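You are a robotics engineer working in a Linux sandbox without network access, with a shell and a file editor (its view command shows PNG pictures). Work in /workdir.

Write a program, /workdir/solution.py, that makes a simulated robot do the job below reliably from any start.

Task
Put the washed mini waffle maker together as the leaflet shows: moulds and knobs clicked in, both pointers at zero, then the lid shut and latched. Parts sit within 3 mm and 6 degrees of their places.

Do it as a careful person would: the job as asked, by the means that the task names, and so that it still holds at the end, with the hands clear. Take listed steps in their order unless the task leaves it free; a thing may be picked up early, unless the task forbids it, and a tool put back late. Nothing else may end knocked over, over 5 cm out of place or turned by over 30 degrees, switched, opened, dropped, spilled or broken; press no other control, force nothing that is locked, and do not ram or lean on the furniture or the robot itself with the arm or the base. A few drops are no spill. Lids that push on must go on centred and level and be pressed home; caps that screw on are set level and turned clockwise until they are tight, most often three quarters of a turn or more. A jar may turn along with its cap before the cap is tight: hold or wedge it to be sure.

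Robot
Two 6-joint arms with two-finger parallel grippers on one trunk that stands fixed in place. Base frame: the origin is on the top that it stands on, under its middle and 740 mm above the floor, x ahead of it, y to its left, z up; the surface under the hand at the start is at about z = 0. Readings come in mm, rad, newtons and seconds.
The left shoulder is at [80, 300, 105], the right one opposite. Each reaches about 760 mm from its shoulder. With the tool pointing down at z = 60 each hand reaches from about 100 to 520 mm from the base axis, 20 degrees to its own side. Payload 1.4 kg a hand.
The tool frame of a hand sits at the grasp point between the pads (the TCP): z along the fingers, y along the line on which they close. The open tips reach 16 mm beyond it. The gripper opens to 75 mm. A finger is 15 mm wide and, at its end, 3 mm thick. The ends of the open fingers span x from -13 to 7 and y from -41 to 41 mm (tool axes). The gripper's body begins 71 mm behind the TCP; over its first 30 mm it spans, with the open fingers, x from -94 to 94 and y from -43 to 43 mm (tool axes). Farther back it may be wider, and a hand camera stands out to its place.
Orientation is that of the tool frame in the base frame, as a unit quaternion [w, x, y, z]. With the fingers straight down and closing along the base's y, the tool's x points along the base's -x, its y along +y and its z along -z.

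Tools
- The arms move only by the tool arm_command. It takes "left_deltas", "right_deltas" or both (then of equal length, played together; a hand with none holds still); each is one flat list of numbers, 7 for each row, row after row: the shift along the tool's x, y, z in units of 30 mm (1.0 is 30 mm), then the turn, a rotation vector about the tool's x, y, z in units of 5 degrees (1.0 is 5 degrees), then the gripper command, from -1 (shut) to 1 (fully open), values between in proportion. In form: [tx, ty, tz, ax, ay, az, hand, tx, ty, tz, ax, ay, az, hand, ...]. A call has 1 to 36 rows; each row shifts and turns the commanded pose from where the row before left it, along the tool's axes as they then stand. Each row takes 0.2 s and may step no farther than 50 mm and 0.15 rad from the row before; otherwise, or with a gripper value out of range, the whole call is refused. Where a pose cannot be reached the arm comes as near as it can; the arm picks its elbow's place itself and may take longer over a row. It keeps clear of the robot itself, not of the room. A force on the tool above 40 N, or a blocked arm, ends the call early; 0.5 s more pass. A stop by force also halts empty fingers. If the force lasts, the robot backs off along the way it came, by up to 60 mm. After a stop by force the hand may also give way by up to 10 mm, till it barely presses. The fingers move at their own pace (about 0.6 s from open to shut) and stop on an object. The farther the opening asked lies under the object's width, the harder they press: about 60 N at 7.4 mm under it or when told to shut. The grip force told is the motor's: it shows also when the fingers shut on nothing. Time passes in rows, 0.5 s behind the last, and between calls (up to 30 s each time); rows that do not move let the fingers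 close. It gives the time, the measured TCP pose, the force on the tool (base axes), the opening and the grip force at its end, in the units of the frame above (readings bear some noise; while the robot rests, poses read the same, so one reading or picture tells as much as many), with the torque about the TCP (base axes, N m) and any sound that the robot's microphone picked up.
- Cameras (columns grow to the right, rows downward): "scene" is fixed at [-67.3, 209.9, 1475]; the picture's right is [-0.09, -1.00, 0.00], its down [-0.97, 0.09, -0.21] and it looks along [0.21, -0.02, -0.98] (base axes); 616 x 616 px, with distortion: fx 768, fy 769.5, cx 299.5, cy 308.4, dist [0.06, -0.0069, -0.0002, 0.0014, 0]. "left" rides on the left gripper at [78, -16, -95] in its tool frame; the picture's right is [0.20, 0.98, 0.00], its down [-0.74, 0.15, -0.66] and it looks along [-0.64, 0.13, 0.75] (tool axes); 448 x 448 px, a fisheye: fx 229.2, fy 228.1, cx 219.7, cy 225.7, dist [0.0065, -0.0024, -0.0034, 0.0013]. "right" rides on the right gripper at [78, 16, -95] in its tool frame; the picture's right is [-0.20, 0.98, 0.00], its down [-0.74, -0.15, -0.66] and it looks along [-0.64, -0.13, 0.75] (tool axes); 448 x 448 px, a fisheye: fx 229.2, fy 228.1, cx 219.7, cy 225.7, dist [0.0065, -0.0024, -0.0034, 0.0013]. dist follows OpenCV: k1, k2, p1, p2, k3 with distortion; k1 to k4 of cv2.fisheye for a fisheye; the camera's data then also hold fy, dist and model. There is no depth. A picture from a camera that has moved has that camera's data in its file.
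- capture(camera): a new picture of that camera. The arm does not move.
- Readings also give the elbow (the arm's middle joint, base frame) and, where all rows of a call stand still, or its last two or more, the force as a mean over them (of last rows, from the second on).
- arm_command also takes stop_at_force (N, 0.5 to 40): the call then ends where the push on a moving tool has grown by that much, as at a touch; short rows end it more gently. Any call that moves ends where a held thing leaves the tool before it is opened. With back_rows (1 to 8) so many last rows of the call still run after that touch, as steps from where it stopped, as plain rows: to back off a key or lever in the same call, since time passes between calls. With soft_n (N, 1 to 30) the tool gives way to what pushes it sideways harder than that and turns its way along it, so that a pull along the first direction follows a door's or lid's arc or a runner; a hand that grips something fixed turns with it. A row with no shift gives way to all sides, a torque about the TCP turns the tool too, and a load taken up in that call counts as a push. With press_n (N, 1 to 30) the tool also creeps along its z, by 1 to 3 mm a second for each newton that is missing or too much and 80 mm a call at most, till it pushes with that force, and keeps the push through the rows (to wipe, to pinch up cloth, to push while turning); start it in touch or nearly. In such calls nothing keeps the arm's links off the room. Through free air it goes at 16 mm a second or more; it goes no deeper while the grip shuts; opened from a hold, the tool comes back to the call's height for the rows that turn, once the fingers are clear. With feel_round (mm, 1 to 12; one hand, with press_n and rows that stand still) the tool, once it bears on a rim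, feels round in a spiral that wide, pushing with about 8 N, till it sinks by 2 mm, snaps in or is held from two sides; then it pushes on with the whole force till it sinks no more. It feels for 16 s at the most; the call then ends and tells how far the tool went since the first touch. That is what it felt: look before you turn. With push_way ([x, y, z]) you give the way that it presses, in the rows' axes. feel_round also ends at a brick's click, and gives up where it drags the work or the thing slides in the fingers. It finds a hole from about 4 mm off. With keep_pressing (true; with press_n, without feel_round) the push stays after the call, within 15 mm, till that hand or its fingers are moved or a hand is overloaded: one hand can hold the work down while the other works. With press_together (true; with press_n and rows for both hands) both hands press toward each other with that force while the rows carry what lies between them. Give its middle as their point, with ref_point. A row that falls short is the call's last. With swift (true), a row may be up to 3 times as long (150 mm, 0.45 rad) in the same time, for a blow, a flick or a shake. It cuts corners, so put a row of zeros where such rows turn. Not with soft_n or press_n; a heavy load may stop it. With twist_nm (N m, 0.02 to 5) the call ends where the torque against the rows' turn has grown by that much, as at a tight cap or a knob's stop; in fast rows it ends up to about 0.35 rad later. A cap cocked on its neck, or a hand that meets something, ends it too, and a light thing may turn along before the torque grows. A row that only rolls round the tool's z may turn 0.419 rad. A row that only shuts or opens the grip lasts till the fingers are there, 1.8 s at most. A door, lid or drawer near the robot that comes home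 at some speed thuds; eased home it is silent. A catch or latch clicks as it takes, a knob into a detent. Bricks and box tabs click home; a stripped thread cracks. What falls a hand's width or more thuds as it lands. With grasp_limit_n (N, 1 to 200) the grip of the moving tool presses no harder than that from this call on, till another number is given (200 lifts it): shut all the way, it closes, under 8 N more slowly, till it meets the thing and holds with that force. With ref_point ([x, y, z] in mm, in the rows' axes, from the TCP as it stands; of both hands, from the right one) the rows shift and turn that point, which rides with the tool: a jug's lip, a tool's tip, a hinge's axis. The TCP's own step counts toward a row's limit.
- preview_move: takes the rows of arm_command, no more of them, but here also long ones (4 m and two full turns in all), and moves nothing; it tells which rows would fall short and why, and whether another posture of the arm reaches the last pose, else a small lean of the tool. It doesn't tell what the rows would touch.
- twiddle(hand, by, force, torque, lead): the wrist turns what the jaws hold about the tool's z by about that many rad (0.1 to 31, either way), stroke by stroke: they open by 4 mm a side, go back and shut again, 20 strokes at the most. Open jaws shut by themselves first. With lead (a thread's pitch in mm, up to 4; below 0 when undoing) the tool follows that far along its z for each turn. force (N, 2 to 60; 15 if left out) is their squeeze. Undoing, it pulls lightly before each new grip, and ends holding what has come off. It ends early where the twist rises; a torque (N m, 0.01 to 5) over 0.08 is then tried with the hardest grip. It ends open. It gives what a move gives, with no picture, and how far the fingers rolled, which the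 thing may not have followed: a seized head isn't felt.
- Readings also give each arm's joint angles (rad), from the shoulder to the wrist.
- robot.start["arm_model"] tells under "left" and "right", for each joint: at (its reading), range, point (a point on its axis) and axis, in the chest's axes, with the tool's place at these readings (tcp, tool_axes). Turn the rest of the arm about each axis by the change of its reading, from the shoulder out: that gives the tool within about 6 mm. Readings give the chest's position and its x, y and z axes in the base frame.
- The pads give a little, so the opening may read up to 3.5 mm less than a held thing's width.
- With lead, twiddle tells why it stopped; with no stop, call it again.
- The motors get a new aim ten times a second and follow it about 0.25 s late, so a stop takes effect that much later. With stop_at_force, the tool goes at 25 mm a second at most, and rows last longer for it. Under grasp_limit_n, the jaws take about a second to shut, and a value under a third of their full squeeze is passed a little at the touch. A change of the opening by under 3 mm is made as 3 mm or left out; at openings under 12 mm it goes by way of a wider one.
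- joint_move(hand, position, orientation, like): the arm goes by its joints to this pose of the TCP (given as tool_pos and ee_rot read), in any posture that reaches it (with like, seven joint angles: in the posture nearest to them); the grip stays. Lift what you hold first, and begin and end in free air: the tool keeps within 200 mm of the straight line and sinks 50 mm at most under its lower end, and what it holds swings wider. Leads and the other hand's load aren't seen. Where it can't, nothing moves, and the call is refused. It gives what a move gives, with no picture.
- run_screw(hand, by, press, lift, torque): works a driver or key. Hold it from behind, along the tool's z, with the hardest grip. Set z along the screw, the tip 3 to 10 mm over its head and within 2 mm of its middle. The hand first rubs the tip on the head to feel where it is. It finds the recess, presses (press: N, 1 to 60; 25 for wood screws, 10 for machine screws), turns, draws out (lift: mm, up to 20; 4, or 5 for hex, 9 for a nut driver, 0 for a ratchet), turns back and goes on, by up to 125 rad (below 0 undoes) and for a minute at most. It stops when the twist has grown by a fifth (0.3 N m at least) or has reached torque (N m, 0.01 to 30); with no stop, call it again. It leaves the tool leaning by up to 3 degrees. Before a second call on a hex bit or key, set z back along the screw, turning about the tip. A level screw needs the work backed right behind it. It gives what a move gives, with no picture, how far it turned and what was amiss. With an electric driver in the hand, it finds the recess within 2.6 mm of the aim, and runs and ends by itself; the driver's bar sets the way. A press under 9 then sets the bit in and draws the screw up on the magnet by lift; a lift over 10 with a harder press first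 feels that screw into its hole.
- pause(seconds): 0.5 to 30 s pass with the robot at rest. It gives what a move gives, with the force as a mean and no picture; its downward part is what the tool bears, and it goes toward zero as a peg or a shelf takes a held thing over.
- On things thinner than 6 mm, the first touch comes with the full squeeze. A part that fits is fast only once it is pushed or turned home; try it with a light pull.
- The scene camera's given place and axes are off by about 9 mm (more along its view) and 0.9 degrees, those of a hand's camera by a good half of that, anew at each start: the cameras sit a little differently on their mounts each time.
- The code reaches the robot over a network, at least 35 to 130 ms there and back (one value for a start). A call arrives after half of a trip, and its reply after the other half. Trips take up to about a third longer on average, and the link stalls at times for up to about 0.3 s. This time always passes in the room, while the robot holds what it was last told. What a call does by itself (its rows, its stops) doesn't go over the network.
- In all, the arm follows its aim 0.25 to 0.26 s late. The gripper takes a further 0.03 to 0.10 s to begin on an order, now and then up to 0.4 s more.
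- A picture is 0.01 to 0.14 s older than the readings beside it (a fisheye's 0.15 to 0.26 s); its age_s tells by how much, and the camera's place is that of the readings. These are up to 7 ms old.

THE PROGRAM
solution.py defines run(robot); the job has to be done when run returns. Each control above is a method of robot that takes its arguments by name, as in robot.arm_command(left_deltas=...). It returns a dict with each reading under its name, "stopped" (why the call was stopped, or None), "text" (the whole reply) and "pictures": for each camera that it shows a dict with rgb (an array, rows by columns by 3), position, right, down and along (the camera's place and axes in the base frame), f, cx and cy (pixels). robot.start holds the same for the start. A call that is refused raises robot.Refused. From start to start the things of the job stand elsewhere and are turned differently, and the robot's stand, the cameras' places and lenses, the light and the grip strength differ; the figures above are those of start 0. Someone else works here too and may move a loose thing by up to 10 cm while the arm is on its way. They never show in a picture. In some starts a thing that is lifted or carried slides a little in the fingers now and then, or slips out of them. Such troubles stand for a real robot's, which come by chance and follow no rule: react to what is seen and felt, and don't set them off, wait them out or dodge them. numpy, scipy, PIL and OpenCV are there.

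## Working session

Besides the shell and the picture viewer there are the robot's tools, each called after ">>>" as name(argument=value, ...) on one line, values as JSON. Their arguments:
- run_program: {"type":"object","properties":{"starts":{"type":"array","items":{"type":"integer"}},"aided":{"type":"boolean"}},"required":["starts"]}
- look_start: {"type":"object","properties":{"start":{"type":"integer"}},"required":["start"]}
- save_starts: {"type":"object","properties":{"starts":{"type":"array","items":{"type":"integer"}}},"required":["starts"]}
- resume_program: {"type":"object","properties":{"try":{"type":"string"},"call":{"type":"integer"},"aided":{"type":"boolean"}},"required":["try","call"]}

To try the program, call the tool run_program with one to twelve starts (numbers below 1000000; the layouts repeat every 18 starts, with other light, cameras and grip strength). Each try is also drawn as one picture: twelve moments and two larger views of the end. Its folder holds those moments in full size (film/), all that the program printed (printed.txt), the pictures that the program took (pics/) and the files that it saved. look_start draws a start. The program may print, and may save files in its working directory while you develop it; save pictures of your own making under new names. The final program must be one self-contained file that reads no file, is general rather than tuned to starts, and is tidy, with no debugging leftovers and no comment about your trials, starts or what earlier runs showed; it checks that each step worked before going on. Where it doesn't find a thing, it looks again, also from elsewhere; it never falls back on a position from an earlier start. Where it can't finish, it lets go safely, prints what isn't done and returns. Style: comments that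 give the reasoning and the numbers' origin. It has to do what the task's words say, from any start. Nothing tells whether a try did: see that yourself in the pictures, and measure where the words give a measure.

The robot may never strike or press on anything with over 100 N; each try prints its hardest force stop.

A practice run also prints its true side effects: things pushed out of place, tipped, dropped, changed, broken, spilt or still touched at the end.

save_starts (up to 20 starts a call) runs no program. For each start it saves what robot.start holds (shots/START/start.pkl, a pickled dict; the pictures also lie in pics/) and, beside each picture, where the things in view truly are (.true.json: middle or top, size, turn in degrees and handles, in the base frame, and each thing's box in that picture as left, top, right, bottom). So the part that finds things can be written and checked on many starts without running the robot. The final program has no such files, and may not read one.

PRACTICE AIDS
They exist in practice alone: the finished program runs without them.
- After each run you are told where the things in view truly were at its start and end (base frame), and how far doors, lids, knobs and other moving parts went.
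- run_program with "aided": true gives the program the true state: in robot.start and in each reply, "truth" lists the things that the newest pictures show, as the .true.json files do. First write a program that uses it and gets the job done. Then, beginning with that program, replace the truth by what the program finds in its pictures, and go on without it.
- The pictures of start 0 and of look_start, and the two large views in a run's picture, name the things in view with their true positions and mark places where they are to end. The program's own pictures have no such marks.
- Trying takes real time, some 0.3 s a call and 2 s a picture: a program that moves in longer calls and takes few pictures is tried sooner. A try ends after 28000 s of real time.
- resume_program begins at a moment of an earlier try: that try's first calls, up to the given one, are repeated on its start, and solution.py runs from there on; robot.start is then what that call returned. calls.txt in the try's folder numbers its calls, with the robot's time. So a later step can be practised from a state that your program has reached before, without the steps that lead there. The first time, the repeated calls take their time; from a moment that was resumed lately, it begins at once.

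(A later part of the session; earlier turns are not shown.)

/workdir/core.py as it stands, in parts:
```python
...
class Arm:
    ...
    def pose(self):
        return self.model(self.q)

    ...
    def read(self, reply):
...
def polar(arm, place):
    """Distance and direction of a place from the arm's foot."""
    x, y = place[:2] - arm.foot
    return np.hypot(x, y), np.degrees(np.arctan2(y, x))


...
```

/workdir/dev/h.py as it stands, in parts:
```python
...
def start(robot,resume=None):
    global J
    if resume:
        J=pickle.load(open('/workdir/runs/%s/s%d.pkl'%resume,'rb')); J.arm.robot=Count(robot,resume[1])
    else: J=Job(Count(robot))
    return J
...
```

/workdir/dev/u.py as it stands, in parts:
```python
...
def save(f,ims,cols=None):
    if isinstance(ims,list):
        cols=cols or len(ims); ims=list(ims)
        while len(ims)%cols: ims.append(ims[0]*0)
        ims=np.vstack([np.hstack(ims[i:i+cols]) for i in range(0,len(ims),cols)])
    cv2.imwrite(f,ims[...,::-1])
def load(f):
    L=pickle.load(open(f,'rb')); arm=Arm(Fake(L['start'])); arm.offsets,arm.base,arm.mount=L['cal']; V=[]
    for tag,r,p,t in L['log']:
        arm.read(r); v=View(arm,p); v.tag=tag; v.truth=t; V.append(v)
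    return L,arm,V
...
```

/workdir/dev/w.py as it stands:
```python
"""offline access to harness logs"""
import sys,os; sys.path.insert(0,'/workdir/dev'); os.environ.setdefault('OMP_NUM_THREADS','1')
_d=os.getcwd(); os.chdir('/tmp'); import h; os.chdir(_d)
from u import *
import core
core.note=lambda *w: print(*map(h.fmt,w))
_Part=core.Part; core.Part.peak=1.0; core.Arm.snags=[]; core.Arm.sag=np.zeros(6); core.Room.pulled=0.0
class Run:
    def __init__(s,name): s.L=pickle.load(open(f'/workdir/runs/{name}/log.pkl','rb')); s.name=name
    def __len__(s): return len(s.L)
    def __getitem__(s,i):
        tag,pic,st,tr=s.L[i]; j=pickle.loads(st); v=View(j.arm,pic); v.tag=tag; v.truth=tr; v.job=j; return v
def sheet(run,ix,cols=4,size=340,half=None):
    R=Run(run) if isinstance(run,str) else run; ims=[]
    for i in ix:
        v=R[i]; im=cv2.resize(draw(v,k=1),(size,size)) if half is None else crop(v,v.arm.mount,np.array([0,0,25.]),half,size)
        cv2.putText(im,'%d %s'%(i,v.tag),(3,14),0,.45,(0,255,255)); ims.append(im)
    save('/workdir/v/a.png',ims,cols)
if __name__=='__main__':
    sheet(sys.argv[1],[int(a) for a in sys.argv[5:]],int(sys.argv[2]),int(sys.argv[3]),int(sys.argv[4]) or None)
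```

```bash
cd /workdir; for r in runs/045_start127 runs/045_start136 runs/045_start126; do echo $r; grep -E " drag |hold mould| left | mould \[" $r/notes.txt | cut -c1-90 | awk '/ left /{l=$0; next} {if(l!="")print l; l=""; print}' | head -30; done; cat dev/t105.py
```

```text
runs/045_start127
2 p-1   TEXT arm_command left joints allow a turn about the tool's z of: [2.094, -2.094]
31 p14 mould [35. 35.] from [158.5 -11.6] cost 3.20 pitch 5.00
59 p18 mould [ 35. -35.] from [338.9  -7. ] cost 2.35 pitch 5.00
85 p22 mould [-35.  35.] from [255.8 -67.3] cost 2.99 pitch 5.00
108 p26 mould [-35. -35.] from [345.5 -84. ] cost 4.01 pitch 10.00
135 p30 mould [  35.5 -148.3] from [433.  -62.5] cost 11.87 pitch 20.00
163 p34 drag [-40.    0.5   0. ]
163 p34 hold mould [421.2  85.5] 0 None lean 0.00 cost 6.94
170 p35   left -1.90 14.12 [ 7.9 -1.6  6.2]
177 p36 mould [  35.5 -218.3] from [381.1  88.6] cost 3.20 pitch 5.00
201 p40 drag [-89.8   6.2   0. ]
201 p40 hold mould [528.9 -15.9] 0 None lean 18.00 cost 25.91
208 p41   left -2.99 11.63 [ 6.6 -4.   5. ]
216 p42 mould [ -34.5 -148.3] from [444.7  -7.4] cost 6.49 pitch 15.00
245 p46 drag [-150.6  115.9    0. ]
245 p46 hold mould [ 597.2 -113.5] 0 None lean 54.00 cost 80.10
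254 p47   left 0.23 -0.91 [ 5.8 -5.3  1.8]
270 p51 drag [-151.   115.3    0. ]
270 p51 hold mould [ 595.3 -108.5] 0 None lean 42.00 cost 74.78
280 p52   left 2.28 -3.61 [ 6.7 -4.7  0.8]
296 p56 drag [-131.4   99.8    0. ]
296 p56 hold mould [581.3 -95.8] 0 None lean 36.00 cost 65.65
306 p57   left 1.42 10.74 [ 5.4 -3.9  3.4]
315 p58 mould [ -34.5 -218.3] from [458.5   7.5] cost 8.43 pitch 15.00
484 p94 drag [-29.5  27.1   0. ]
652 p123   FINAL mini mould [457.0, 411.0, 43.0] tilt 0 yaw -3.00
652 p123   FINAL mini mould [387.0, 415.0, 43.0] tilt 0 yaw -3.00
652 p123   FINAL mini mould [453.0, 341.0, 43.0] tilt 0 yaw -93.00
652 p123   FINAL mini mould [383.0, 345.0, 43.0] tilt 0 yaw -3.00
652 p123   FINAL mini mould [443.0, 157.0, 43.0] tilt 0 yaw -3.00
runs/045_start136
2 p-1   TEXT arm_command left joints allow a turn about the tool's z of: [2.094, -2.094]
31 p14 mould [35. 35.] from [132.9  34.9] cost 19.85 pitch 5.00
54 p18 mould [ 35. -35.] from [187.  -78.7] cost 12.94 pitch 5.00
77 p22 mould [-35.  35.] from [332.9 -19.6] cost 27.12 pitch 5.00
104 p26 mould [-35. -35.] from [417.3  44.7] cost 1.96 pitch 5.00
129 p30 mould [  35.5 -148.3] from [ 329.7 -101. ] cost 8.37 pitch 10.00
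160 p34 mould [  35.5 -218.3] from [424.  -65.7] cost 8.69 pitch 20.00
185 p38 drag [-140.     0.3    0. ]
185 p38 hold mould [583.9  -4. ] 0 None lean 30.00 cost 34.53
194 p39   left -0.19 11.71 [ 6.3 -3.8  3.7]
204 p41 mould [ -34.5 -148.3] from [438.7  -7.3] cost 5.58 pitch 15.00
228 p45 drag [-149.9  116.8    0. ]
228 p45 hold mould [ 593.  -115.3] 0 None lean 42.00 cost 76.57
240 p46   left 0.93 -2.64 [ 7.6 -5.   2.3]
256 p50 drag [-150.9  115.4    0. ]
256 p50 hold mould [ 589.8 -105. ] 0 None lean 36.00 cost 74.36
276 p52   left 1.88 10.68 [ 6.1 -4.5  3.6]
285 p53 mould [ -34.5 -218.3] from [429.4  11.9] cost 3.68 pitch 10.00
335 p64 drag [ 46.1 -45.8   0. ]
711 p138   FINAL mini mould [434.0, 436.0, 43.0] tilt 0 yaw -1.00
711 p138   FINAL mini mould [432.0, 366.0, 43.0] tilt 0 yaw -1.00
711 p138   FINAL mini mould [364.0, 437.0, 43.0] tilt 0 yaw -2.00
711 p138   FINAL mini mould [429.0, 252.0, 43.0] tilt 0 yaw -1.00
711 p138   FINAL mini mould [362.0, 367.0, 43.0] tilt 0 yaw -1.00
711 p138   FINAL mini mould [428.0, 182.0, 43.0] tilt 0 yaw -91.00
711 p138   FINAL mini mould [359.0, 253.0, 43.0] tilt 0 yaw -1.00
711 p138   FINAL mini mould [358.0, 183.0, 43.0] tilt 0 yaw -91.00
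runs/045_start126
2 p-1   TEXT arm_command left joints allow a turn about the tool's z of: [2.094, -2.094]
33 p15 mould [35. 35.] from [405.3 180.7] cost 51.23 pitch 20.00
63 p19 mould [ 35. -35.] from [227.3  28.8] cost 12.82 pitch 5.00
88 p23 drag [  5.7 -39.6   0. ]
108 p25 drag [ -5.3 -39.6   0. ]
165 p30 mould [-35.  35.] from [367.9  85.4] cost 7.62 pitch 5.00
191 p34 mould [-35. -35.] from [326.6   7.8] cost 10.13 pitch 5.00
216 p38 mould [  35.5 -148.3] from [405.5  -1.1] cost 6.46 pitch 5.00
244 p42 mould [  35.5 -218.3] from [119.9 108.8] cost 9.04 pitch 5.00
272 p46 mould [ -34.5 -148.3] from [520.   83.3] cost 30.77 pitch 20.00
299 p50 mould [ -34.5 -218.3] from [508.    3.7] cost 28.77 pitch 20.00
336 p55 TROUBLE the arm was stopped: stopped in row 8 (left hand): the held thing left the
373 p66 drag [ 56.5 -70.    0. ]
from w import *
import glob,re
for d in sorted(glob.glob('runs/04[1-9]_start*')):
    L=open(d+'/notes.txt').read().split('\n'); R=None
    for k,l in enumerate(L):
        m=re.search(r'p(\d+)   left ([-\d.]+) ([-\d.]+)',l)
        if not m or '  left' in L[k-1]: continue
        hl=[x for x in L[:k] if ' hold ' in x][-1]
        if 'mould' not in hl: continue
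        R=R or Run(d[5:]); j=pickle.loads(R.L[int(m[1])][2]); a=j.arm
        zs=[re.search(r'left ([-\d.]+) ([-\d.]+)',x)[2] for x in L[k:k+6] if '  left' in x]
        print(d[-3:],'r %.0f lean %.0f roll %.1f'%(polar(a,a.pose[:3,3])[0],np.degrees(np.arccos(-a.pose[2,2])),a.q[5]),zs)
```

```bash
cd /workdir; cat > dev/t120.py <<'E'
from w import *
import glob,re
for d in sorted(glob.glob('runs/03[3-9]_start*')+glob.glob('runs/04[0-9]_start*')):
    if not os.path.exists(d+'/notes.txt') or not os.path.exists(d+'/log.pkl'): continue
    L=open(d+'/notes.txt').read().split('\n'); R=None
    for k,l in enumerate(L):
        m=re.search(r'p(\d+)   left ([-\d.]+) ([-\d.]+)',l)
        if not m or '  left' in L[k-1]: continue
        hl=[x for x in L[:k] if ' hold ' in x or ' drag ' in x][-1]
        if 'mould' not in hl: continue
        try:
            R=R or Run(d[5:]); j=pickle.loads(R.L[int(m[1])][2]); a=j.arm
        except Exception as e: print(d,e); break
        zs=[re.search(r'left ([-\d.]+) ([-\d.]+)',x)[2] for x in L[k:k+6] if '  left' in x]
        y=a.pose[:3,1]; x=a.pose[:3,0]
        lean=np.degrees(np.arccos(-a.pose[2,2]))
        if lean>15: print(d[5:],'r %.0f lean %.0f ytilt %.0f xtilt %.0f'%(polar(a,a.pose[:3,3])[0],lean,np.degrees(np.arcsin(y[2])),np.degrees(np.arcsin(x[2]))),' '.join(z[:-1] for z in zs))
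E
python dev/t120.py 2>&1 | tail -50
```

```text
033_start43 r 596 lean 39 ytilt 26 xtilt -27 15.6 15.3 14.3 14.1
033_start51 r 638 lean 33 ytilt -32 xtilt 8 17.1 15.6 14.5 13.6 13.5
037_start60 r 560 lean 26 ytilt 18 xtilt -18 13.8 13.5 12.9
037_start63 r 545 lean 20 ytilt 14 xtilt -14 19.2 14.5 14.5
037_start63 r 570 lean 20 ytilt -20 xtilt -0 14.4 14.3 13.9
037_start65 r 592 lean 32 ytilt 22 xtilt -22 15.3 14.6 -0.1 -0.1
037_start65 r 553 lean 20 ytilt 20 xtilt -0 13.7 13.5 13.1
037_start68 r 568 lean 20 ytilt -20 xtilt -0 14.0 13.6 12.8
037_start68 r 601 lean 38 ytilt 26 xtilt -26 15.7 15.0 14.0 13.4 13.1
037_start69 r 636 lean 38 ytilt -38 xtilt -0 14.5 13.3 11.9 11.1 10.8
039_start74 r 582 lean 26 ytilt 26 xtilt -0 13.6 13.2 12.2 11.9
039_start78 r 560 lean 26 ytilt 0 xtilt -26 17.3 -3.5 11.6 11.7
039_start81 r 544 lean 20 ytilt 14 xtilt -14 15.9 15.5 15.4
039_start81 r 570 lean 19 ytilt -19 xtilt -0 14.1 13.7 13.4
039_start83 r 593 lean 32 ytilt 22 xtilt -22 15.5 14.6 10.5 -0.5
039_start86 r 568 lean 20 ytilt -20 xtilt -0 14.2 13.3 13.0
039_start86 r 601 lean 37 ytilt 26 xtilt -25 16.8 16.0 14.9 14.0 13.6
039_start87 r 638 lean 38 ytilt -38 xtilt -0 14.5 13.5 12.3 11.4 11.2
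041_start101 r 588 lean 44 ytilt 44 xtilt -0 14.2 -0.6 -1.6 -2.2
041_start101 r 586 lean 44 ytilt 44 xtilt -0 14.4 -0.2 -1.4 -1.7
041_start101 r 579 lean 31 ytilt 0 xtilt -31 14.6 14.4 13.8 13.3
041_start102 r 607 lean 38 ytilt -0 xtilt -38 15.5 15.3 14.5 13.8
041_start105 r 635 lean 38 ytilt 38 xtilt -0 14.7 13.6 12.4 11.5 11.0
041_start92 r 584 lean 26 ytilt 26 xtilt -0 15.4 14.7 13.6 13.4
041_start93 r 586 lean 32 ytilt 22 xtilt -22 14.6 14.4 13.5 13.1
041_start94 r 578 lean 26 ytilt 26 xtilt -0 13.9 13.5 12.6
041_start94 r 597 lean 26 ytilt 26 xtilt -0 14.2 13.6 12.9 12.3
041_start95 r 596 lean 26 ytilt -26 xtilt -0 13.7 13.5 12.7 12.5
041_start95 r 609 lean 38 ytilt 26 xtilt -26 14.3 14.1 12.9 12.2 10.0
041_start96 r 565 lean 26 ytilt 18 xtilt -18 13.3 12.7 12.3
041_start99 r 544 lean 20 ytilt 20 xtilt -0 13.0 12.7 12.5
041_start99 r 570 lean 20 ytilt -20 xtilt -0 14.6 14.2 13.5
042_start110 r 582 lean 26 ytilt 26 xtilt -0 16.5 13.2 12.3 12.1
042_start111 r 604 lean 38 ytilt 0 xtilt -38 16.1 16.2 15.2 15.0
042_start112 r 579 lean 26 ytilt 26 xtilt -0 14.5 14.2 13.1
042_start112 r 599 lean 26 ytilt 26 xtilt -0 15.2 14.6 13.9 13.6
042_start113 r 596 lean 26 ytilt -26 xtilt -0 14.0 13.8 12.8 12.5
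042_start113 r 610 lean 38 ytilt 26 xtilt -25 15.9 15.4 14.7 0.4 -0.2
042_start114 r 556 lean 32 ytilt 22 xtilt -22 15.9 15.7 14.9
042_start117 r 544 lean 20 ytilt 20 xtilt -0 14.0 13.6 13.4
042_start117 r 571 lean 20 ytilt -20 xtilt -0 14.3 14.3 13.7
042_start120 r 604 lean 37 ytilt 0 xtilt -37 16.7 16.6 15.3 15.1
045_start125 r 539 lean 20 ytilt 20 xtilt -0 13.9 13.3 12.6
045_start127 r 560 lean 20 ytilt 20 xtilt -0 13.4 12.7 11.6
045_start127 r 666 lean 56 ytilt -36 xtilt -36 17.1 2.6 1.3 -0.2 -0.9
045_start127 r 662 lean 44 ytilt 44 xtilt 0 14.6 13.5 -1.1 -2.7 -3.6
045_start127 r 644 lean 38 ytilt 38 xtilt 0 14.7 13.5 12.1 10.9 10.7
045_start136 r 597 lean 32 ytilt 32 xtilt 0 14.5 13.6 12.3 11.7
045_start136 r 664 lean 44 ytilt 44 xtilt -0 15.0 0.4 -0.7 -1.9 -2.6
045_start136 r 642 lean 38 ytilt 38 xtilt -0 14.4 13.8 12.6 11.6 10.6
```

```bash
cd /workdir; cat src/30_vision.py; sed -n 60,159p src/40_maker.py
```

```text
# --------------------------------------------------------------------------- pictures and edges
# There is no depth, but every thing's shape is known. A thing is found by laying short pieces of
# its edges ("marks") over a picture and moving them until they lie on the picture's edges.
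# A mark is a row: point (3), direction along the edge (3), direction across it (3), kind, half length.

LINE, BRIGHTER, DARKER, EITHER = 0, 1, -1, 2    # a dark line, or a step toward the "across" side


def edge(start, end, across, kind, spacing=9.0):
    start, end = np.array(start, float), np.array(end, float)
    length = np.linalg.norm(end - start)
    count = max(1, round(length / spacing))
    return np.array([np.r_[start + (end - start) * (i + 0.5) / count, (end - start) / length, across,
                           kind, length / count / 2] for i in range(count)])


def rectangle(half_x, half_y, z, side, kind, corner=2.0, spacing=9.0):
    """The four straight sides; "across" points outward (side 1) or inward (side -1)."""
    x, y = half_x - corner, half_y - corner
    return np.vstack([edge((s * half_x, -y, z), (s * half_x, y, z), (s * side, 0, 0), kind, spacing)
                      for s in (1, -1)] +
                     [edge((-x, s * half_y, z), (x, s * half_y, z), (0, s * side, 0), kind, spacing)
                      for s in (1, -1)])


def circle(radius, z, side, kind, count=16):
    angles = (np.arange(count) + 0.5) * 2 * np.pi / count
    return np.array([[radius * c, radius * s, z, -s, c, 0, side * c, side * s, 0, kind, 1.5]
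                     for c, s in zip(np.cos(angles), np.sin(angles))])


def moved(pose, marks):
    turn = pose[:3, :3].T
    return np.hstack([carry(pose, marks[:, :3]), marks[:, 3:6] @ turn, marks[:, 6:9] @ turn, marks[:, 9:]])


def facing(marks, eye):
    """Sine of the angle under which the eye sees the wall that each mark's "across" stands on."""
    sight = eye - marks[:, :3]
    return (sight * marks[:, 6:9]).sum(1) / np.linalg.norm(sight, axis=1)


# Outline of the fingers as the hand's camera sees it, in the tool's axes with the fingers
# shut: side, ends of the edge, outward direction, least opening at which it shows.
FINGER_EDGES = [
    (1, (6.2, 22.56, -65.8), (6.09, 22.67, -52.96), (0, 1, 0), 0),
    (1, (6.37, 21.28, -48.15), (6.97, 5.02, -10.86), (0, 1, 0), 0),
    (1, (7.24, 4.42, -4.47), (7.22, 1.43, 12.13), (0, 1, 0), 0),
    (1, (-50.11, 2.84, -34.51), (-7.18, -0.33, 10.75), (0, -1, 0), 8),
    (1, (6.98, -23.46, -65.38), (6.59, -33.85, -65.48), (0, 0, 1), 55),
    (-1, (4.7, -26.02, -57.76), (4.93, -8.0, -15.08), (0, -1, 0), 0),
    (-1, (4.68, -6.44, -8.86), (4.5, -3.12, 10.0), (0, -1, 0), 0),
    (-1, (-51.64, -1.65, -36.15), (-9.7, 0.91, 10.59), (0, 1, 0), 44),
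    (-1, (1.12, -24.05, -63.19), (-25.18, -23.73, -63.36), (0, -1, -0.3), 44)]
FINGER_HULL = np.array([[7, 0, 16], [7, 3, 16], [-3, 0, 16], [-3, 3, 16], [7, 27, -60], [-55, 27, -60],
                        [-55, 0, -40], [7, 0, -70], [7, 27, -72]], float)


class View:
    """A picture of the hand's fisheye camera, with the readings that belong to it."""

    def __init__(self, arm, picture):
        self.arm, self.q, self.width = arm, arm.q.copy(), arm.width
        self.rgb = np.ascontiguousarray(picture["rgb"])
        self.gray = self.rgb.astype(np.float32).mean(2)
        self.focal = np.array([picture["f"], picture["fy"]])
        self.centre = np.array([picture["cx"], picture["cy"]])
        self.dist = picture["dist"]
        self.mask = None

    @property
    def camera(self):
        return self.arm.model(self.q) @ self.arm.mount

    def project(self, camera, points):
        local = (np.asarray(points, float) - camera[:3, 3]) @ camera[:3, :3]
        radius = np.hypot(local[..., 0], local[..., 1]) + 1e-9
        angle = np.arctan2(radius, local[..., 2])
        square, k = np.minimum(angle, 1.4) ** 2, self.dist
        bent = angle * (1 + square * (k[0] + square * (k[1] + square * (k[2] + square * k[3]))))
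        return local[..., :2] * (bent / radius)[..., None] * self.focal + self.centre

    @property
    def free(self):
        """Pixels inside the lens's circle that show neither the fingers nor the gripper's body."""
        if self.mask is None:
            mask = np.ones(self.gray.shape, np.uint8)
            cv2.circle(mask, tuple(np.round(self.centre).astype(int).tolist()), 252, 0, -1)
            body = [[x, y, z] for x in (-94, 8) for y in (-43, 0, 43) for z in (-68, -150)]
            fingers = [(FINGER_HULL + [0, self.width / 2, 0]) * [1, side, 1] for side in (1, -1)]
            for corners in fingers + [body]:
                outline = cv2.convexHull(self.project(self.arm.mount, corners).astype(np.int32))
                cv2.fillConvexPoly(mask, outline, 1)
            mask[[0, -1]] = mask[:, [0, -1]] = 1
            self.mask = cv2.dilate(mask, np.ones((7, 7), np.uint8)) == 0
        return self.mask

    def shows(self, camera, points):
        pixel = np.round(self.project(camera, points)).astype(int).clip(0, len(self.gray) - 1)
        return self.free[pixel[..., 1], pixel[..., 0]]

    def sample(self, image, pixels, how=cv2.INTER_CUBIC):
        grid = pixels.reshape(len(pixels), -1, 2).astype(np.float32)
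        values = cv2.remap(image, grid, None, how, borderMode=cv2.BORDER_REPLICATE)
        return values.reshape(pixels.shape[:-1] + image.shape[2:])

    def find_edges(self, camera, marks, reach):
        """For each mark, the best edge of its kind within reach (pixels) across it: its place,
        the direction across in the picture, and its contrast relative to the brightness there."""
        blur, fine = max(0.8, reach / 5), 0.5
        along = marks[:, None, 3:6] * marks[:, 10, None, None] * np.linspace(-0.8, 0.8, 5)[:, None]
        pixels = self.project(camera, marks[:, None, :3] + along)
        across = (pixels[:, 4] - pixels[:, 0])[:, ::-1] * [-1, 1]
        across /= np.linalg.norm(across, axis=1, keepdims=True) + 1e-9
        side = self.project(camera, marks[:, :3] + marks[:, 6:9] / 2) - pixels[:, 2]
        across *= np.where((side * across).sum(1, keepdims=True) < 0, -1, 1)
        steps = np.arange(-reach - 3, reach + 3.01, fine)
        profile = self.sample(self.gray, pixels[:, :, None] + across[:, None, None] * steps[:, None]).mean(1)
        slope = gaussian_filter1d(profile, blur / fine, order=1) * blur / fine
        bend = gaussian_filter1d(profile, blur / fine, order=2) * (blur / fine) ** 2
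        kind = marks[:, 9:10]
        signal = np.where(kind == LINE, bend, np.where(kind == EITHER, np.abs(slope), slope * kind))
        contrast = (signal - (kind == LINE) * np.abs(slope) / 2) / (gaussian_filter1d(profile, 6) + 10)
        peak = (signal >= np.roll(signal, 1, 1)) & (signal > np.roll(signal, -1, 1)) & (np.abs(steps) <= reach)
        merit = np.where(peak, contrast * np.exp(-0.5 * (steps / reach) ** 2), 0)
        row, best = np.arange(len(marks)), merit.argmax(1).clip(1, len(steps) - 2)
        before, top, after = (signal[row, best + i] for i in (-1, 0, 1))
        offset = steps[best] + fine * np.clip((before - after) / np.minimum(2 * (before + after) - 4 * top, -1e-9), -1, 1)
        return pixels[:, 2] + across * offset[:, None], across, np.where(merit[row, best] > 0, contrast[row, best], 0)


class Fit:
    """A thing's pose after fitting its marks to one or more views.

    sights(pose) lists (view, camera, marks in the thing's own frame). The pose may leave the prior
    by about spread (mm and degrees, in the thing's axes). The search narrows by reaches.
    """

    def __init__(self, sights, prior, spread, reaches, start=None, faint=0.04):
        stiffness = 1 / np.r_[spread[:3], np.radians(spread[3:])] ** 2
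        nudges = [from_six(six) for six in np.diag([0.1, 0.1, 0.1, 0.001, 0.001, 0.001])]
        self.pose = prior if start is None else start
        self.share, self.count = 0.0, 0     # of the marks that end on an edge
        for reach in reaches:
            rows, used = [], sights(self.pose)
            for view, camera, marks in used:
                if len(marks):
                    local = inv(self.pose) @ camera
                    found, across, contrast = view.find_edges(local, marks, reach)
                    misses = [((view.project(inv(nudge) @ local, marks[:, :3]) - found) * across).sum(1)
                              for nudge in [np.eye(4)] + nudges]
                    rows.append(np.column_stack([contrast] + misses))
            if not rows:
                return
            rows = np.vstack(rows)
            trust, miss = np.minimum(rows[:, 0] / faint, 1), rows[:, 1]
            slopes = (rows[:, 2:] - miss[:, None]) / [0.1, 0.1, 0.1, 0.001, 0.001, 0.001]
            off, step = to_six(inv(prior) @ self.pose), np.zeros(6)
            for scale in reach * np.array([0.6, 0.4, 0.3, 0.2, 0.2, 0.2]):
                # Cauchy weights: marks that found the wrong edge soon count for nothing.
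                weight = trust ** 2 / (1 + ((miss + slopes @ step) / scale) ** 2) / (2 * scale) ** 2
                normal = slopes.T @ (slopes * weight[:, None]) + np.diag(stiffness)
                step = -np.linalg.solve(normal, slopes.T @ (weight * miss) + stiffness * off)
            self.pose = self.pose @ from_six(step)
        self.marks = np.vstack([marks for _, _, marks in used])
        hits = (np.abs(miss + slopes @ step) < 0.7) & (trust > 0.5)
        self.share, self.count = hits.mean(), int(hits.sum())


def calibrate_mount(arm, views):
    """Where the camera sits on the hand, from the outline of the dark fingers at several openings."""
    # The fitted thing is the hand, in a frame at the nominal camera, where the mount's errors arise.
    sights = [(view, np.eye(4), moved(inv(MOUNT), np.vstack(
        [moved(shift(y=side * view.width / 2), edge(a, b, out, BRIGHTER, 6.0))
         for side, a, b, out, least in FINGER_EDGES if view.width >= least]))) for view in views]
    fit = Fit(lambda pose: sights, np.eye(4), (6, 6, 6, 0.5, 0.5, 0.5), (25, 15, 8, 4, 3, 2), faint=0.15)
    if fit.share < 0.5:
        raise Trouble("the camera does not make out the fingers")
    arm.mount = MOUNT @ inv(fit.pose)
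    for view in views:
        view.mask = None

    lines = np.clip(cv2.morphologyEx(cv2.GaussianBlur(log, (0, 0), 0.7), cv2.MORPH_BLACKHAT, np.ones((5, 5))), 0, 0.25)
    seen = view.shows(view.camera, points)
    plan = view.sample(cv2.GaussianBlur(lines, (0, 0), 0.7), pixels, cv2.INTER_LINEAR) * seen
    weight = cv2.GaussianBlur(seen.astype(np.float32), (0, 0), 6) + 1e-3
    plan = cv2.GaussianBlur((plan - cv2.GaussianBlur(plan, (0, 0), 6) / weight) * seen, (0, 0), 1.5)
    middle, size, guesses = shift(y=-88), 100, []
    for yaw in range(-30, 31, 3):
        for scale in (0.93, 1.0, 1.07):     # the camera's height is not yet known well
            cells = np.round(carry(spin(z=yaw) @ inv(middle), SEAT_MARKS[:, :3]) * scale / step).astype(int) + size
            pattern = np.zeros((2 * size + 1,) * 2, np.float32)
            np.add.at(pattern, (cells[:, 0], cells[:, 1]), 1)
            score = cv2.matchTemplate(plan, pattern, cv2.TM_CCORR)
            i, j = np.unravel_index(score.argmax(), score.shape)
            eye = view.camera[:3, 3]
            x, y, z = eye + (points[i + size, j + size] - eye) / scale
            guesses.append((score[i, j], flat(x, y, yaw, z - FLOOR) @ inv(middle)))
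    guesses.sort(key=lambda guess: -guess[0])
    fits = [Fit(lambda pose: [maker_sight(view, pose, seated, held)], guess, (20, 20, 20, 5, 5, 5),
                (10, 6, 4, 3, 2, 2))
            for _, guess in guesses[:12]]
    return max(fits, key=lambda fit: fit.count)


def calibrate_arm(arm, sightings):
    """Joint offsets, lean of the base and the maker's place from (joint angles, camera pose in the
    maker's frame) pairs. The maker stands level on the table, which fixes heights and tilts."""
    foot = shift(*arm.foot)
    # Spread of the unknowns: six joints and two leans (rad), the base's height (mm).
    spread = np.array([0.01, 0.03, 0.03, 0.03, 0.03, 0.08, 0.015, 0.015, 3.0])

    def misses(values):
        arm.offsets = values[:6]
        arm.base = foot @ from_six(np.r_[0, 0, values[8], values[6:8], 0]) @ inv(foot)
        maker = flat(*values[9:])
        errors = [to_six(inv(maker @ camera @ inv(arm.mount)) @ arm.model(q)) for q, camera in sightings]
        return np.r_[(np.array(errors) / [0.7, 0.7, 0.7, 0.004, 0.004, 0.004]).ravel(), values[:9] / spread]

    q, camera = sightings[0]
    first = arm.model(q) @ arm.mount @ inv(camera)
    best = least_squares(misses, np.r_[np.zeros(9), first[:2, 3], yaw_of(first)], loss="soft_l1",
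                         x_scale=np.r_[spread, 5, 5, 1])
    return flat(*best.x[9:]), np.sqrt(np.mean(misses(best.x) ** 2))


def find_wall(views, maker):
    """The side wall's foot as a line y = y0 + slope * x: a step from the bright table to the duller
    wall that lies in the same place in all views, unlike the arm's shadows."""
    nearest = carry(maker, [[104, 77, 0], [-151, 77, 0]])[:, 1].max()
    xs, ys = np.arange(40.0, 500.0, 6.0), np.arange(nearest - 40, nearest + 200, 2.0)
    best = (0.0, nearest + 15, 0.0)
    for slope in np.arange(-0.08, 0.081, 0.01):
        x, y = np.meshgrid(xs, ys, indexing="ij")
        points = np.stack([x, y + slope * (x - maker[0, 3]), np.zeros_like(x)], -1)
        total, count = np.zeros(len(ys)), np.full(len(ys), 25.0)
        for view in views:
            eye = view.camera[:3, 3]
            over = carry(inv(maker), points + (eye - points) * (FLOOR + 8) / eye[2])
            seen = view.shows(view.camera, points) & (np.linalg.norm(points - eye, axis=2) < 2 * eye[2])
            seen &= (over[..., 1] > 82) | (over[..., 0] < -156)
            light = view.sample(np.log(view.gray + 10), view.project(view.camera, points), cv2.INTER_LINEAR)
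            step = -gaussian_filter1d(light, 1.0, order=1)
            total += (np.clip(step, -0.04, 0.04) * seen).sum(0)
            count += seen.sum(0)
        score = total / count * (ys > nearest)
        best = max(best, (score.max(), ys[score.argmax()], slope))
    return best


def find_leaflets(views, maker, wall):
    """The leaflets behind the work: x of their foot, and y of both sides of the gap between them.
    Their plane is the one on which the views' prints agree; the gap is the dull stretch in it."""
    views = [view for view in views if view.camera[0, 2] > 0.2]
    lights = [np.log(view.gray + 10) for view in views]
    inks = [np.clip(cv2.GaussianBlur(light, (0, 0), 1.5) - cv2.GaussianBlur(light, (0, 0), 6), -0.2, 0.2)
            for light in lights]

    def stack(images, x, ys, ups):
        y, up = np.meshgrid(ys, ups)
        points = carry(shift(x) @ spin(y=LEAN), np.stack([0 * y, y, up], -1))
        seen = np.array([view.shows(view.camera, points) & (np.linalg.norm(points - view.camera[:3, 3], axis=2) < 420)
                         for view in views])
        return seen * np.array([view.sample(image, view.project(view.camera, points), cv2.INTER_LINEAR)
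                                for view, image in zip(views, images)]), seen.sum(0)

    def agreement(x):
        ink, count = stack(inks, x, np.arange(wall - 500, wall, 3.0), np.arange(0, 300, 3.0))
        own = (ink ** 2).sum(0)
        return ((ink.sum(0) ** 2 - own) / np.maximum(count - 1, 1)).sum() / ((own * (count > 1)).sum() + 10)

    rough = max(maker[0, 3] + np.arange(100, 290, 8.0), key=agreement)
    x = max(rough + np.arange(-6, 7, 3.0), key=agreement)
    ys = np.arange(wall - 300, wall - 850, -3.0)
    light, count = stack(lights, x, ys, np.arange(90, 260, 3.0))
    light, seen = light.sum(0) / np.maximum(count, 1), (count > 0).sum(0) > 5
    paper = np.array([np.percentile(column[rows > 0], 80) for column, rows in zip(light.T[seen], count.T[seen])])
    dull = np.r_[0, np.cumsum(np.mean(np.percentile(paper, (20, 80))) - paper)]
    first, last = np.unravel_index(np.triu(dull - dull[:, None]).argmax(), (len(dull),) * 2)
    return x, ys[seen][first], ys[seen][last - 1]
```

```bash
cd /workdir; ls runs/045_start125 runs/045_start125/pics | head -30; python - <<'E'
import pickle,glob,numpy as np
f=sorted(glob.glob('shots/*/start.pkl'))[0]
s=pickle.load(open(f,'rb'))
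np.set_printoptions(precision=2,suppress=True)
for k in ('left','right'):
    m=s['arm_model'][k]; print(k); 
    for kk in m: print(kk,np.array(m[kk]).tolist())
E
ls shots
```

```text
runs/045_start125:
calls.txt
film
film.png
log.pkl
notes.txt
pics
printed.txt
s103.pkl
s147.pkl
s191.pkl
s214.pkl
s29.pkl
s52.pkl
s77.pkl
solution.py

runs/045_start125/pics:
000_left.json
000_left.png
000_right.json
000_right.png
000_scene.json
000_scene.png
003_left.json
003_left.png
006_left.json
006_left.png
009_left.json
009_left.png
left
at [0.01169, 0.43389, 0.0, 1.3343, 1.37654, 1.55073, 0.01815]
range [[-2.58309, 3.01942], [-1.53589, 2.05949], [0.0, 0.0], [0.03491, 3.05433], [-1.53589, 1.53589], [0.03491, 3.10669], [-2.05949, 2.05949]]
point [[60.0, 300.0, -40.9], [80.0, 299.7, 0.0], [80.0, 299.7, 0.0], [191.0, 298.4, 239.6], [443.0, 295.5, 250.4], [482.2, 295.1, 176.2], [442.6, 294.8, 141.1]]
axis [[0.0, 0.0, -1.0], [0.0117, 0.9999, 0.0], [0.0, 0.0, 0.0], [0.0117, 0.9999, 0.0], [0.0117, 0.9999, 0.0], [0.9999, -0.0117, -0.0031], [0.0033, 0.02, 0.9998]]
slides [False, False, False, False, False, False, False]
tcp [398.2, 291.9, 10.3]
tool_axes [[-1.0, -0.0065, 0.0035], [-0.0066, 0.9998, -0.02], [-0.0033, -0.02, -0.9998]]
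right
at [0.01134, 0.44576, 0.0, 1.2884, 1.41459, 1.54793, 0.01326]
range [[-2.58309, 3.01942], [-1.53589, 2.05949], [0.0, 0.0], [0.03491, 3.05433], [-1.53589, 1.53589], [0.03491, 3.10669], [-2.05949, 2.05949]]
point [[60.0, -300.0, -40.9], [80.0, -299.7, 0.0], [80.0, -299.7, 0.0], [193.8, -298.5, 238.2], [445.3, -295.6, 257.6], [484.3, -295.2, 183.3], [444.5, -294.8, 148.3]]
axis [[0.0, 0.0, 1.0], [-0.0114, 0.9999, 0.0], [0.0, 0.0, 0.0], [-0.0114, 0.9999, 0.0], [-0.0114, 0.9999, 0.0], [-0.9999, -0.0114, 0.007], [-0.0073, 0.0228, -0.9997]]
slides [False, False, False, False, False, False, False]
tcp [399.6, -291.7, 17.7]
tool_axes [[-1.0, 0.0018, 0.0073], [0.002, 0.9997, 0.0228], [-0.0073, 0.0228, -0.9997]]
0
1
10
11
12
13
14
15
16
17
2
3
4
5
6
7
8
9
```

View /workdir/runs/045_start125/pics/000_scene.png

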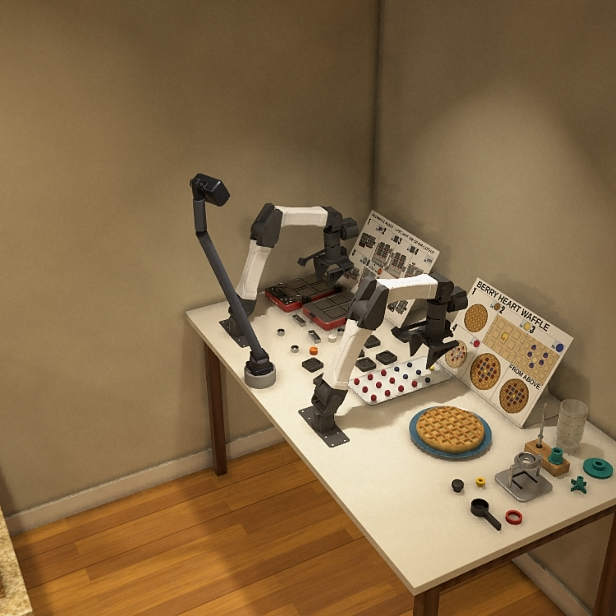

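```bash
cd /workdir; python - <<'E'
import json,glob,numpy as np
for n in range(18):
    f=glob.glob(f'shots/{n}/pics/*scene.true.json')[0]
    T=json.load(open(f)); T=T['things'] if isinstance(T,dict) else T
    far=[(t['name'][-6:],t['centre'][:2],int(np.hypot(t['centre'][0]-60,t['centre'][1]-300)),int(np.hypot(t['centre'][0]-60,t['centre'][1]+300))) for t in T if t['name'] in('mini mould','drip trough','corner cup','heat knob','timer knob') and np.hypot(t['centre'][0]-60,t['centre'][1]-300)>600]
    print(n,len(T),far)
E
cat start0/pics/000_right.json | head -c 700; echo; cat start0/pics/000_left.json | head -c 700
```

```text
0 16 []
1 16 [(' mould', [591.0, -110.0], 670, 563)]
2 16 []
3 16 [(' mould', [606.0, 11.0], 617, 628)]
4 16 [(' mould', [518.0, -97.0], 606, 500)]
5 16 [(' mould', [607.0, 3.0], 622, 625), (' mould', [529.0, -82.0], 604, 517)]
6 16 []
7 16 [(' mould', [576.0, -35.0], 615, 580)]
8 16 [(' mould', [580.0, -10.0], 605, 595)]
9 16 []
10 16 [(' mould', [583.0, -114.0], 667, 555)]
11 16 []
12 16 [(' mould', [602.0, 18.0], 610, 628)]
13 16 [(' mould', [592.0, -29.0], 625, 597)]
14 16 []
15 16 [(' mould', [612.0, 3.0], 626, 629)]
16 16 [(' mould', [562.0, -50.0], 611, 560)]
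17 16 [(' mould', [642.0, -68.0], 688, 626)]
{"position": [321.8, -278.5, 218.5], "right": [0.2043, 0.9787, 0.0213], "down": [0.743, -0.1692, 0.6476], "along": [0.6374, -0.1165, -0.7616], "f": 229.2, "cx": 219.7, "cy": 225.7, "fy": 228.1, "dist": [0.0065, -0.0024, -0.0034, 0.0013], "model": "fisheye", "age_s": 0.241}
{"position": [320.4, 276.7, 211.6], "right": [-0.2099, 0.9776, -0.0187], "down": [0.7393, 0.1711, 0.6513], "along": [0.6398, 0.1229, -0.7587], "f": 229.2, "cx": 219.7, "cy": 225.7, "fy": 228.1, "dist": [0.0065, -0.0024, -0.0034, 0.0013], "model": "fisheye", "age_s": 0.211}
```

```bash
cd /workdir; python - <<'E'
import json,glob,numpy as np
for n in range(18):
    out={}
    for f in glob.glob(f'shots/{n}/pics/*.true.json'):
        T=json.load(open(f)); T=T['things'] if isinstance(T,dict) else T
        for t in T:
            c=t.get('centre') or t.get('top')
            if c and -520<c[1]<100 and t['name'] not in('mini mould','drip trough','corner cup','heat knob','timer knob') and max(t.get('size',[0,0,0])[2],c[2])>25: out[(t['name'],tuple(c))]=t.get('size')
    print(n,[(k[0][:14],[int(v) for v in k[1]],s and [int(v) for v in s]) for k,s in out.items()])
E
python - <<'E'
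import sys; sys.path.insert(0,'/workdir/dev')
from PIL import Image
ims=[Image.open(f'/workdir/shots/{n}/pics/000_right.png').resize((260,260)) for n in range(18)]
S=Image.new('RGB',(260*6,260*3))
for i,im in enumerate(ims): S.paste(im,(260*(i%6),260*(i//6)))
S.save('/workdir/v/right18.png')
E
```

```text
0 []
1 []
2 []
3 []
4 []
5 []
6 []
7 []
8 []
9 []
10 []
11 []
12 []
13 []
14 []
15 []
16 []
17 []
```

View /workdir/v/right18.png

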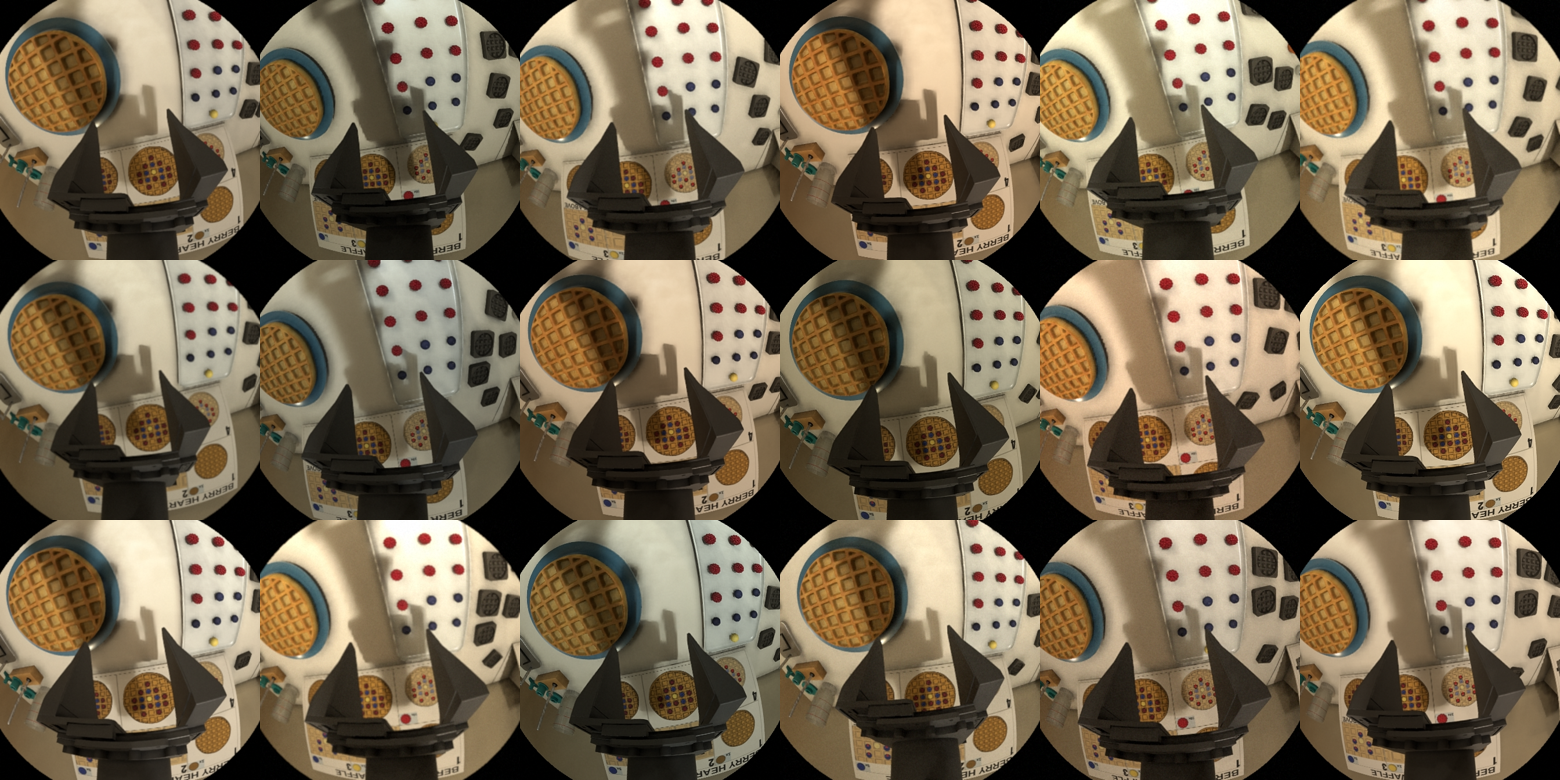

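```bash
cd /workdir; cp -r src src_bak_045; sed -n 1,60p src/40_maker.py; grep -n "MOUNT\|FINGER_EDGES\|PALM\|GUARDED\|\.foot\|fixed" src/*.py | cut -c1-150; cat dev/ed.py; sed -n 1,30p src/10_geometry.py
```

```text
# --------------------------------------------------------------------------- the maker
# Its frame: origin on the table under the middle of the base's four mould seats, x away from the
# panel, y away from the lid. The sizes were measured from pictures of it.

FLOOR = 37.0                # height of the plates, on which the parts sit
RIM = 3.0                   # height of the rims round the seats
LID_SEATS = shift(0.5, -183.3, -0.8)
HINGE = shift(0, -91.7, 51)
LATCH = shift(-116.5, 0, 46.5)      # the hinge of the latch's flap, which lies open toward -x
HINGE_BLOCKS = solid(np.eye(4), (-90, 98), (-105, -78), (20, 56))
LEAN = 28.0                 # the leaflets' lean from upright
CORNERS = [(1, 1), (1, -1), (-1, 1), (-1, -1)]


def seat_marks():
    """The walls of the seats' rims, which show as dark lines."""
    z = FLOOR + RIM / 2
    mould = np.vstack([rectangle(27.35, 27.35, z, -1, LINE), rectangle(30.05, 30.05, z, 1, LINE)])
    cup = np.vstack([circle(13.4, z, -1, LINE, 14), circle(15.9, z, 1, LINE, 14)])
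    trough = np.vstack([rectangle(11.35, 34.45, z, -1, LINE), rectangle(14.0, 37.05, z, 1, LINE)])
    return np.vstack([moved(shift(35 * x, 35 * y), mould) for x, y in CORNERS] +
                     [moved(LID_SEATS @ shift(35 * x, 35 * y), mould) for x, y in CORNERS] +
                     [moved(shift(84 * x, 57.8 * y), cup) for x, y in CORNERS] +
                     [moved(shift(84 * x), trough) for x in (1, -1)])


SEAT_MARKS = seat_marks()


def maker_sight(view, pose, seated=(), held=None):
    """The marks of the open maker that a view should show: the rims, and the tops of the seated parts."""
    local = inv(pose) @ view.camera
    eye = local[:3, 3]
    solids = [HINGE_BLOCKS] + ([held.solid(inv(pose) @ view.arm.model(view.q), 2)] if held else [])
    parts = [part.solid(grow=1) for part in seated]
    # A wall shows as a line only if it is about half a pixel wide or more.
    wide = facing(SEAT_MARKS, eye) * RIM * view.focal[0] / np.linalg.norm(SEAT_MARKS[:, :3] - eye, axis=1)
    groups = [(SEAT_MARKS[wide > 0.55], parts)]
    for i, part in enumerate(seated):
        marks = part.kind.marks(carry(inv(part.pose), eye))
        groups.append((moved(part.pose, marks[marks[:, 2] > 5]), parts[:i] + parts[i + 1:]))
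    marks = np.vstack([marks[~hidden(np.array(solids + others), eye, marks[:, :3])] for marks, others in groups])
    return view, view.camera, marks[view.shows(local, marks[:, :3])]


def plan_view(view, camera, centre, half, z, step):
    """Pixels of the points of a level square grid; rows run along x, columns along y."""
    offsets = np.arange(-half, half + step / 2, step)
    x, y = np.meshgrid(centre[0] + offsets, centre[1] + offsets, indexing="ij")
    points = np.stack([x, y, np.full_like(x, z)], -1)
    return points, view.project(camera, points)


def search_maker(view, seated=(), held=None):
    """Find the maker anywhere in a view: match the pattern of its rims, seen from above, then fit."""
    step, half = 2.0, 380
    points, pixels = plan_view(view, view.camera, view.arm.model(view.q)[:2, 3], half, FLOOR, step)
    log = np.log(view.gray + 10)
    lines = np.clip(cv2.morphologyEx(cv2.GaussianBlur(log, (0, 0), 0.7), cv2.MORPH_BLACKHAT, np.ones((5, 5))), 0, 0.25)
src/20_arm.py:15:GUARDED = np.array([(74, -16, -92, 55), (-77, 29, -79, 73), (-65, -24, -77, 72), (-13, 40, -63, 58),
src/20_arm.py:17:MOUNT = frame(rot(np.radians([-34.4, -28.0, 74.8])), (78, -16, -95.5))     # the camera on the tool, as specified
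src/20_arm.py:80:        self.foot = self.kin.points[0, :2]
src/20_arm.py:81:        self.offsets, self.base, self.mount = np.zeros(6), np.eye(4), MOUNT
src/20_arm.py:102:        way = pose[:2, 3] - self.foot
src/20_arm.py:112:        x, y, z = carry(spin(z=np.degrees(q[0])) @ shift(*-self.foot) @ self.kin.forward(q), GUARDED[:, :3]).T
src/20_arm.py:113:        return (np.linalg.norm([x - 34, y, z - np.clip(z, 52, 122)], axis=0) - GUARDED[:, 3]).min()
src/20_arm.py:117:        way = np.r_[pose[:2, 3] - self.foot, 0]
src/20_arm.py:122:        return [2, 3] if np.linalg.norm(self.kin.forward(q)[:2, 3] - self.foot) < NEAR else [1, 2]
src/20_arm.py:139:            first, second = (pose[:2, 3] - self.foot) @ jacobian[:2, joints]
src/30_vision.py:46:FINGER_EDGES = [
src/30_vision.py:174:    sights = [(view, np.eye(4), moved(inv(MOUNT), np.vstack(
src/30_vision.py:176:         for side, a, b, out, least in FINGER_EDGES if view.width >= least]))) for view in views]
src/30_vision.py:180:    arm.mount = MOUNT @ inv(fit.pose)
src/40_maker.py:86:    foot = shift(*arm.foot)
src/60_room.py:11:PALM = np.array([(x, y, z, 6) for x in (-94, -60, -26, 8) for y in (-43, 0, 43) for z in (-62, -82)] +
src/60_room.py:28:    hand = np.vstack([finger, finger * [1, -1, 1, 1], PALM])
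src/60_room.py:47:        self.fixed = [solid(np.eye(4), (-50, 50), (-50, 50), (0, 400), 50),
src/60_room.py:54:        self.fixed.append(solid(flat(self.maker[0, 3], y, np.degrees(slope)), (-900, 900), (-2, 300), (0, 900)))
src/60_room.py:60:            self.fixed.append(solid(shift(x) @ spin(y=LEAN), (-5, 250), ys, (-140, 305)))
src/60_room.py:93:            return np.array(self.fixed)
src/60_room.py:96:        return np.array(self.fixed + self.maker_solids() + seated)
src/70_plan.py:91:    x, y = place[:2] - arm.foot
src/70_plan.py:99:    aim = carry(flat(*arm.foot, azimuth), (np.clip(radius, 165, 640), 0, 0))    # the hand's range
src/70_plan.py:219:            there = Part(held.kind, flat(*arm.foot, azimuth) @ flat(radius, 0, yaw))
src/70_plan.py:240:        solids, longer = np.array(room.fixed + room.maker_solids(angle)[:-2]), {}
src/70_plan.py:274:    solids = np.array([TABLE] + room.fixed + room.maker_solids()[:-1] +
src/80_job.py:20:        self.room = Room(self.arm.foot)
src/80_job.py:38:        hub = arm.joints(tool_down((*(arm.foot + [280, -60]), CRUISE + 20), -12, 10))
src/80_job.py:78:            place = carry(flat(*self.arm.foot, azimuth), (radius, 0, z))
src/80_job.py:158:            for part in find_parts(view, np.array(room.fixed + room.maker_solids()), z):
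src/85_lid.py:229:        self.go(self.reach(tool_down((*(self.arm.foot + [250, -130]), 150), -25, 15)), opening=75)
def sub(f,*pairs):
    p='/workdir/src/'+f+('' if f.endswith('.py') else '.py'); s=open(p).read()
    for a,b in zip(pairs[::2],pairs[1::2]):
        assert s.count(a)==1,(s.count(a),a); s=s.replace(a,b)
    open(p,'w').write(s)
def between(f,a,b,new):
    p='/workdir/src/'+f+('' if f.endswith('.py') else '.py'); s=open(p).read(); i=s.index(a); k=s.index(b,i) if b else len(s); open(p,'w').write(s[:i]+new+s[k:])
"""Put the mini waffle maker together as its leaflet shows, then shut and latch it.

The order is the leaflet's: four moulds in the base, four in the lid, two drip troughs, four corner
cups, the two knobs with their pointers at zero, the lid, the latch. The left arm does it all, as the
right one does not reach the maker.

The motors' readings are off by more than the seats' play of about 1 mm. So the hand's camera first
calibrates itself and the arm, and then measures each part, and each seat together with the held
part, from close above. A step counts as done when it is heard to click or is seen to sit right;
after a trouble the hand is freed, the place is looked over and the step is tried again.
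Sizes of the things and of the hand were measured in the cameras' pictures.
"""
import itertools

import cv2
import numpy as np
from scipy.ndimage import gaussian_filter1d, maximum_filter1d
from scipy.optimize import least_squares
from scipy.spatial.transform import Rotation


class Trouble(Exception):
    """A step did not work; the text says what was seen or felt."""


# --------------------------------------------------------------------------- geometry
# Poses are 4x4 matrices. Lengths are in mm; angles are in degrees unless marked as rad.

def rot(vector):
    """Rotation matrix of a rotation vector (rad)."""
```

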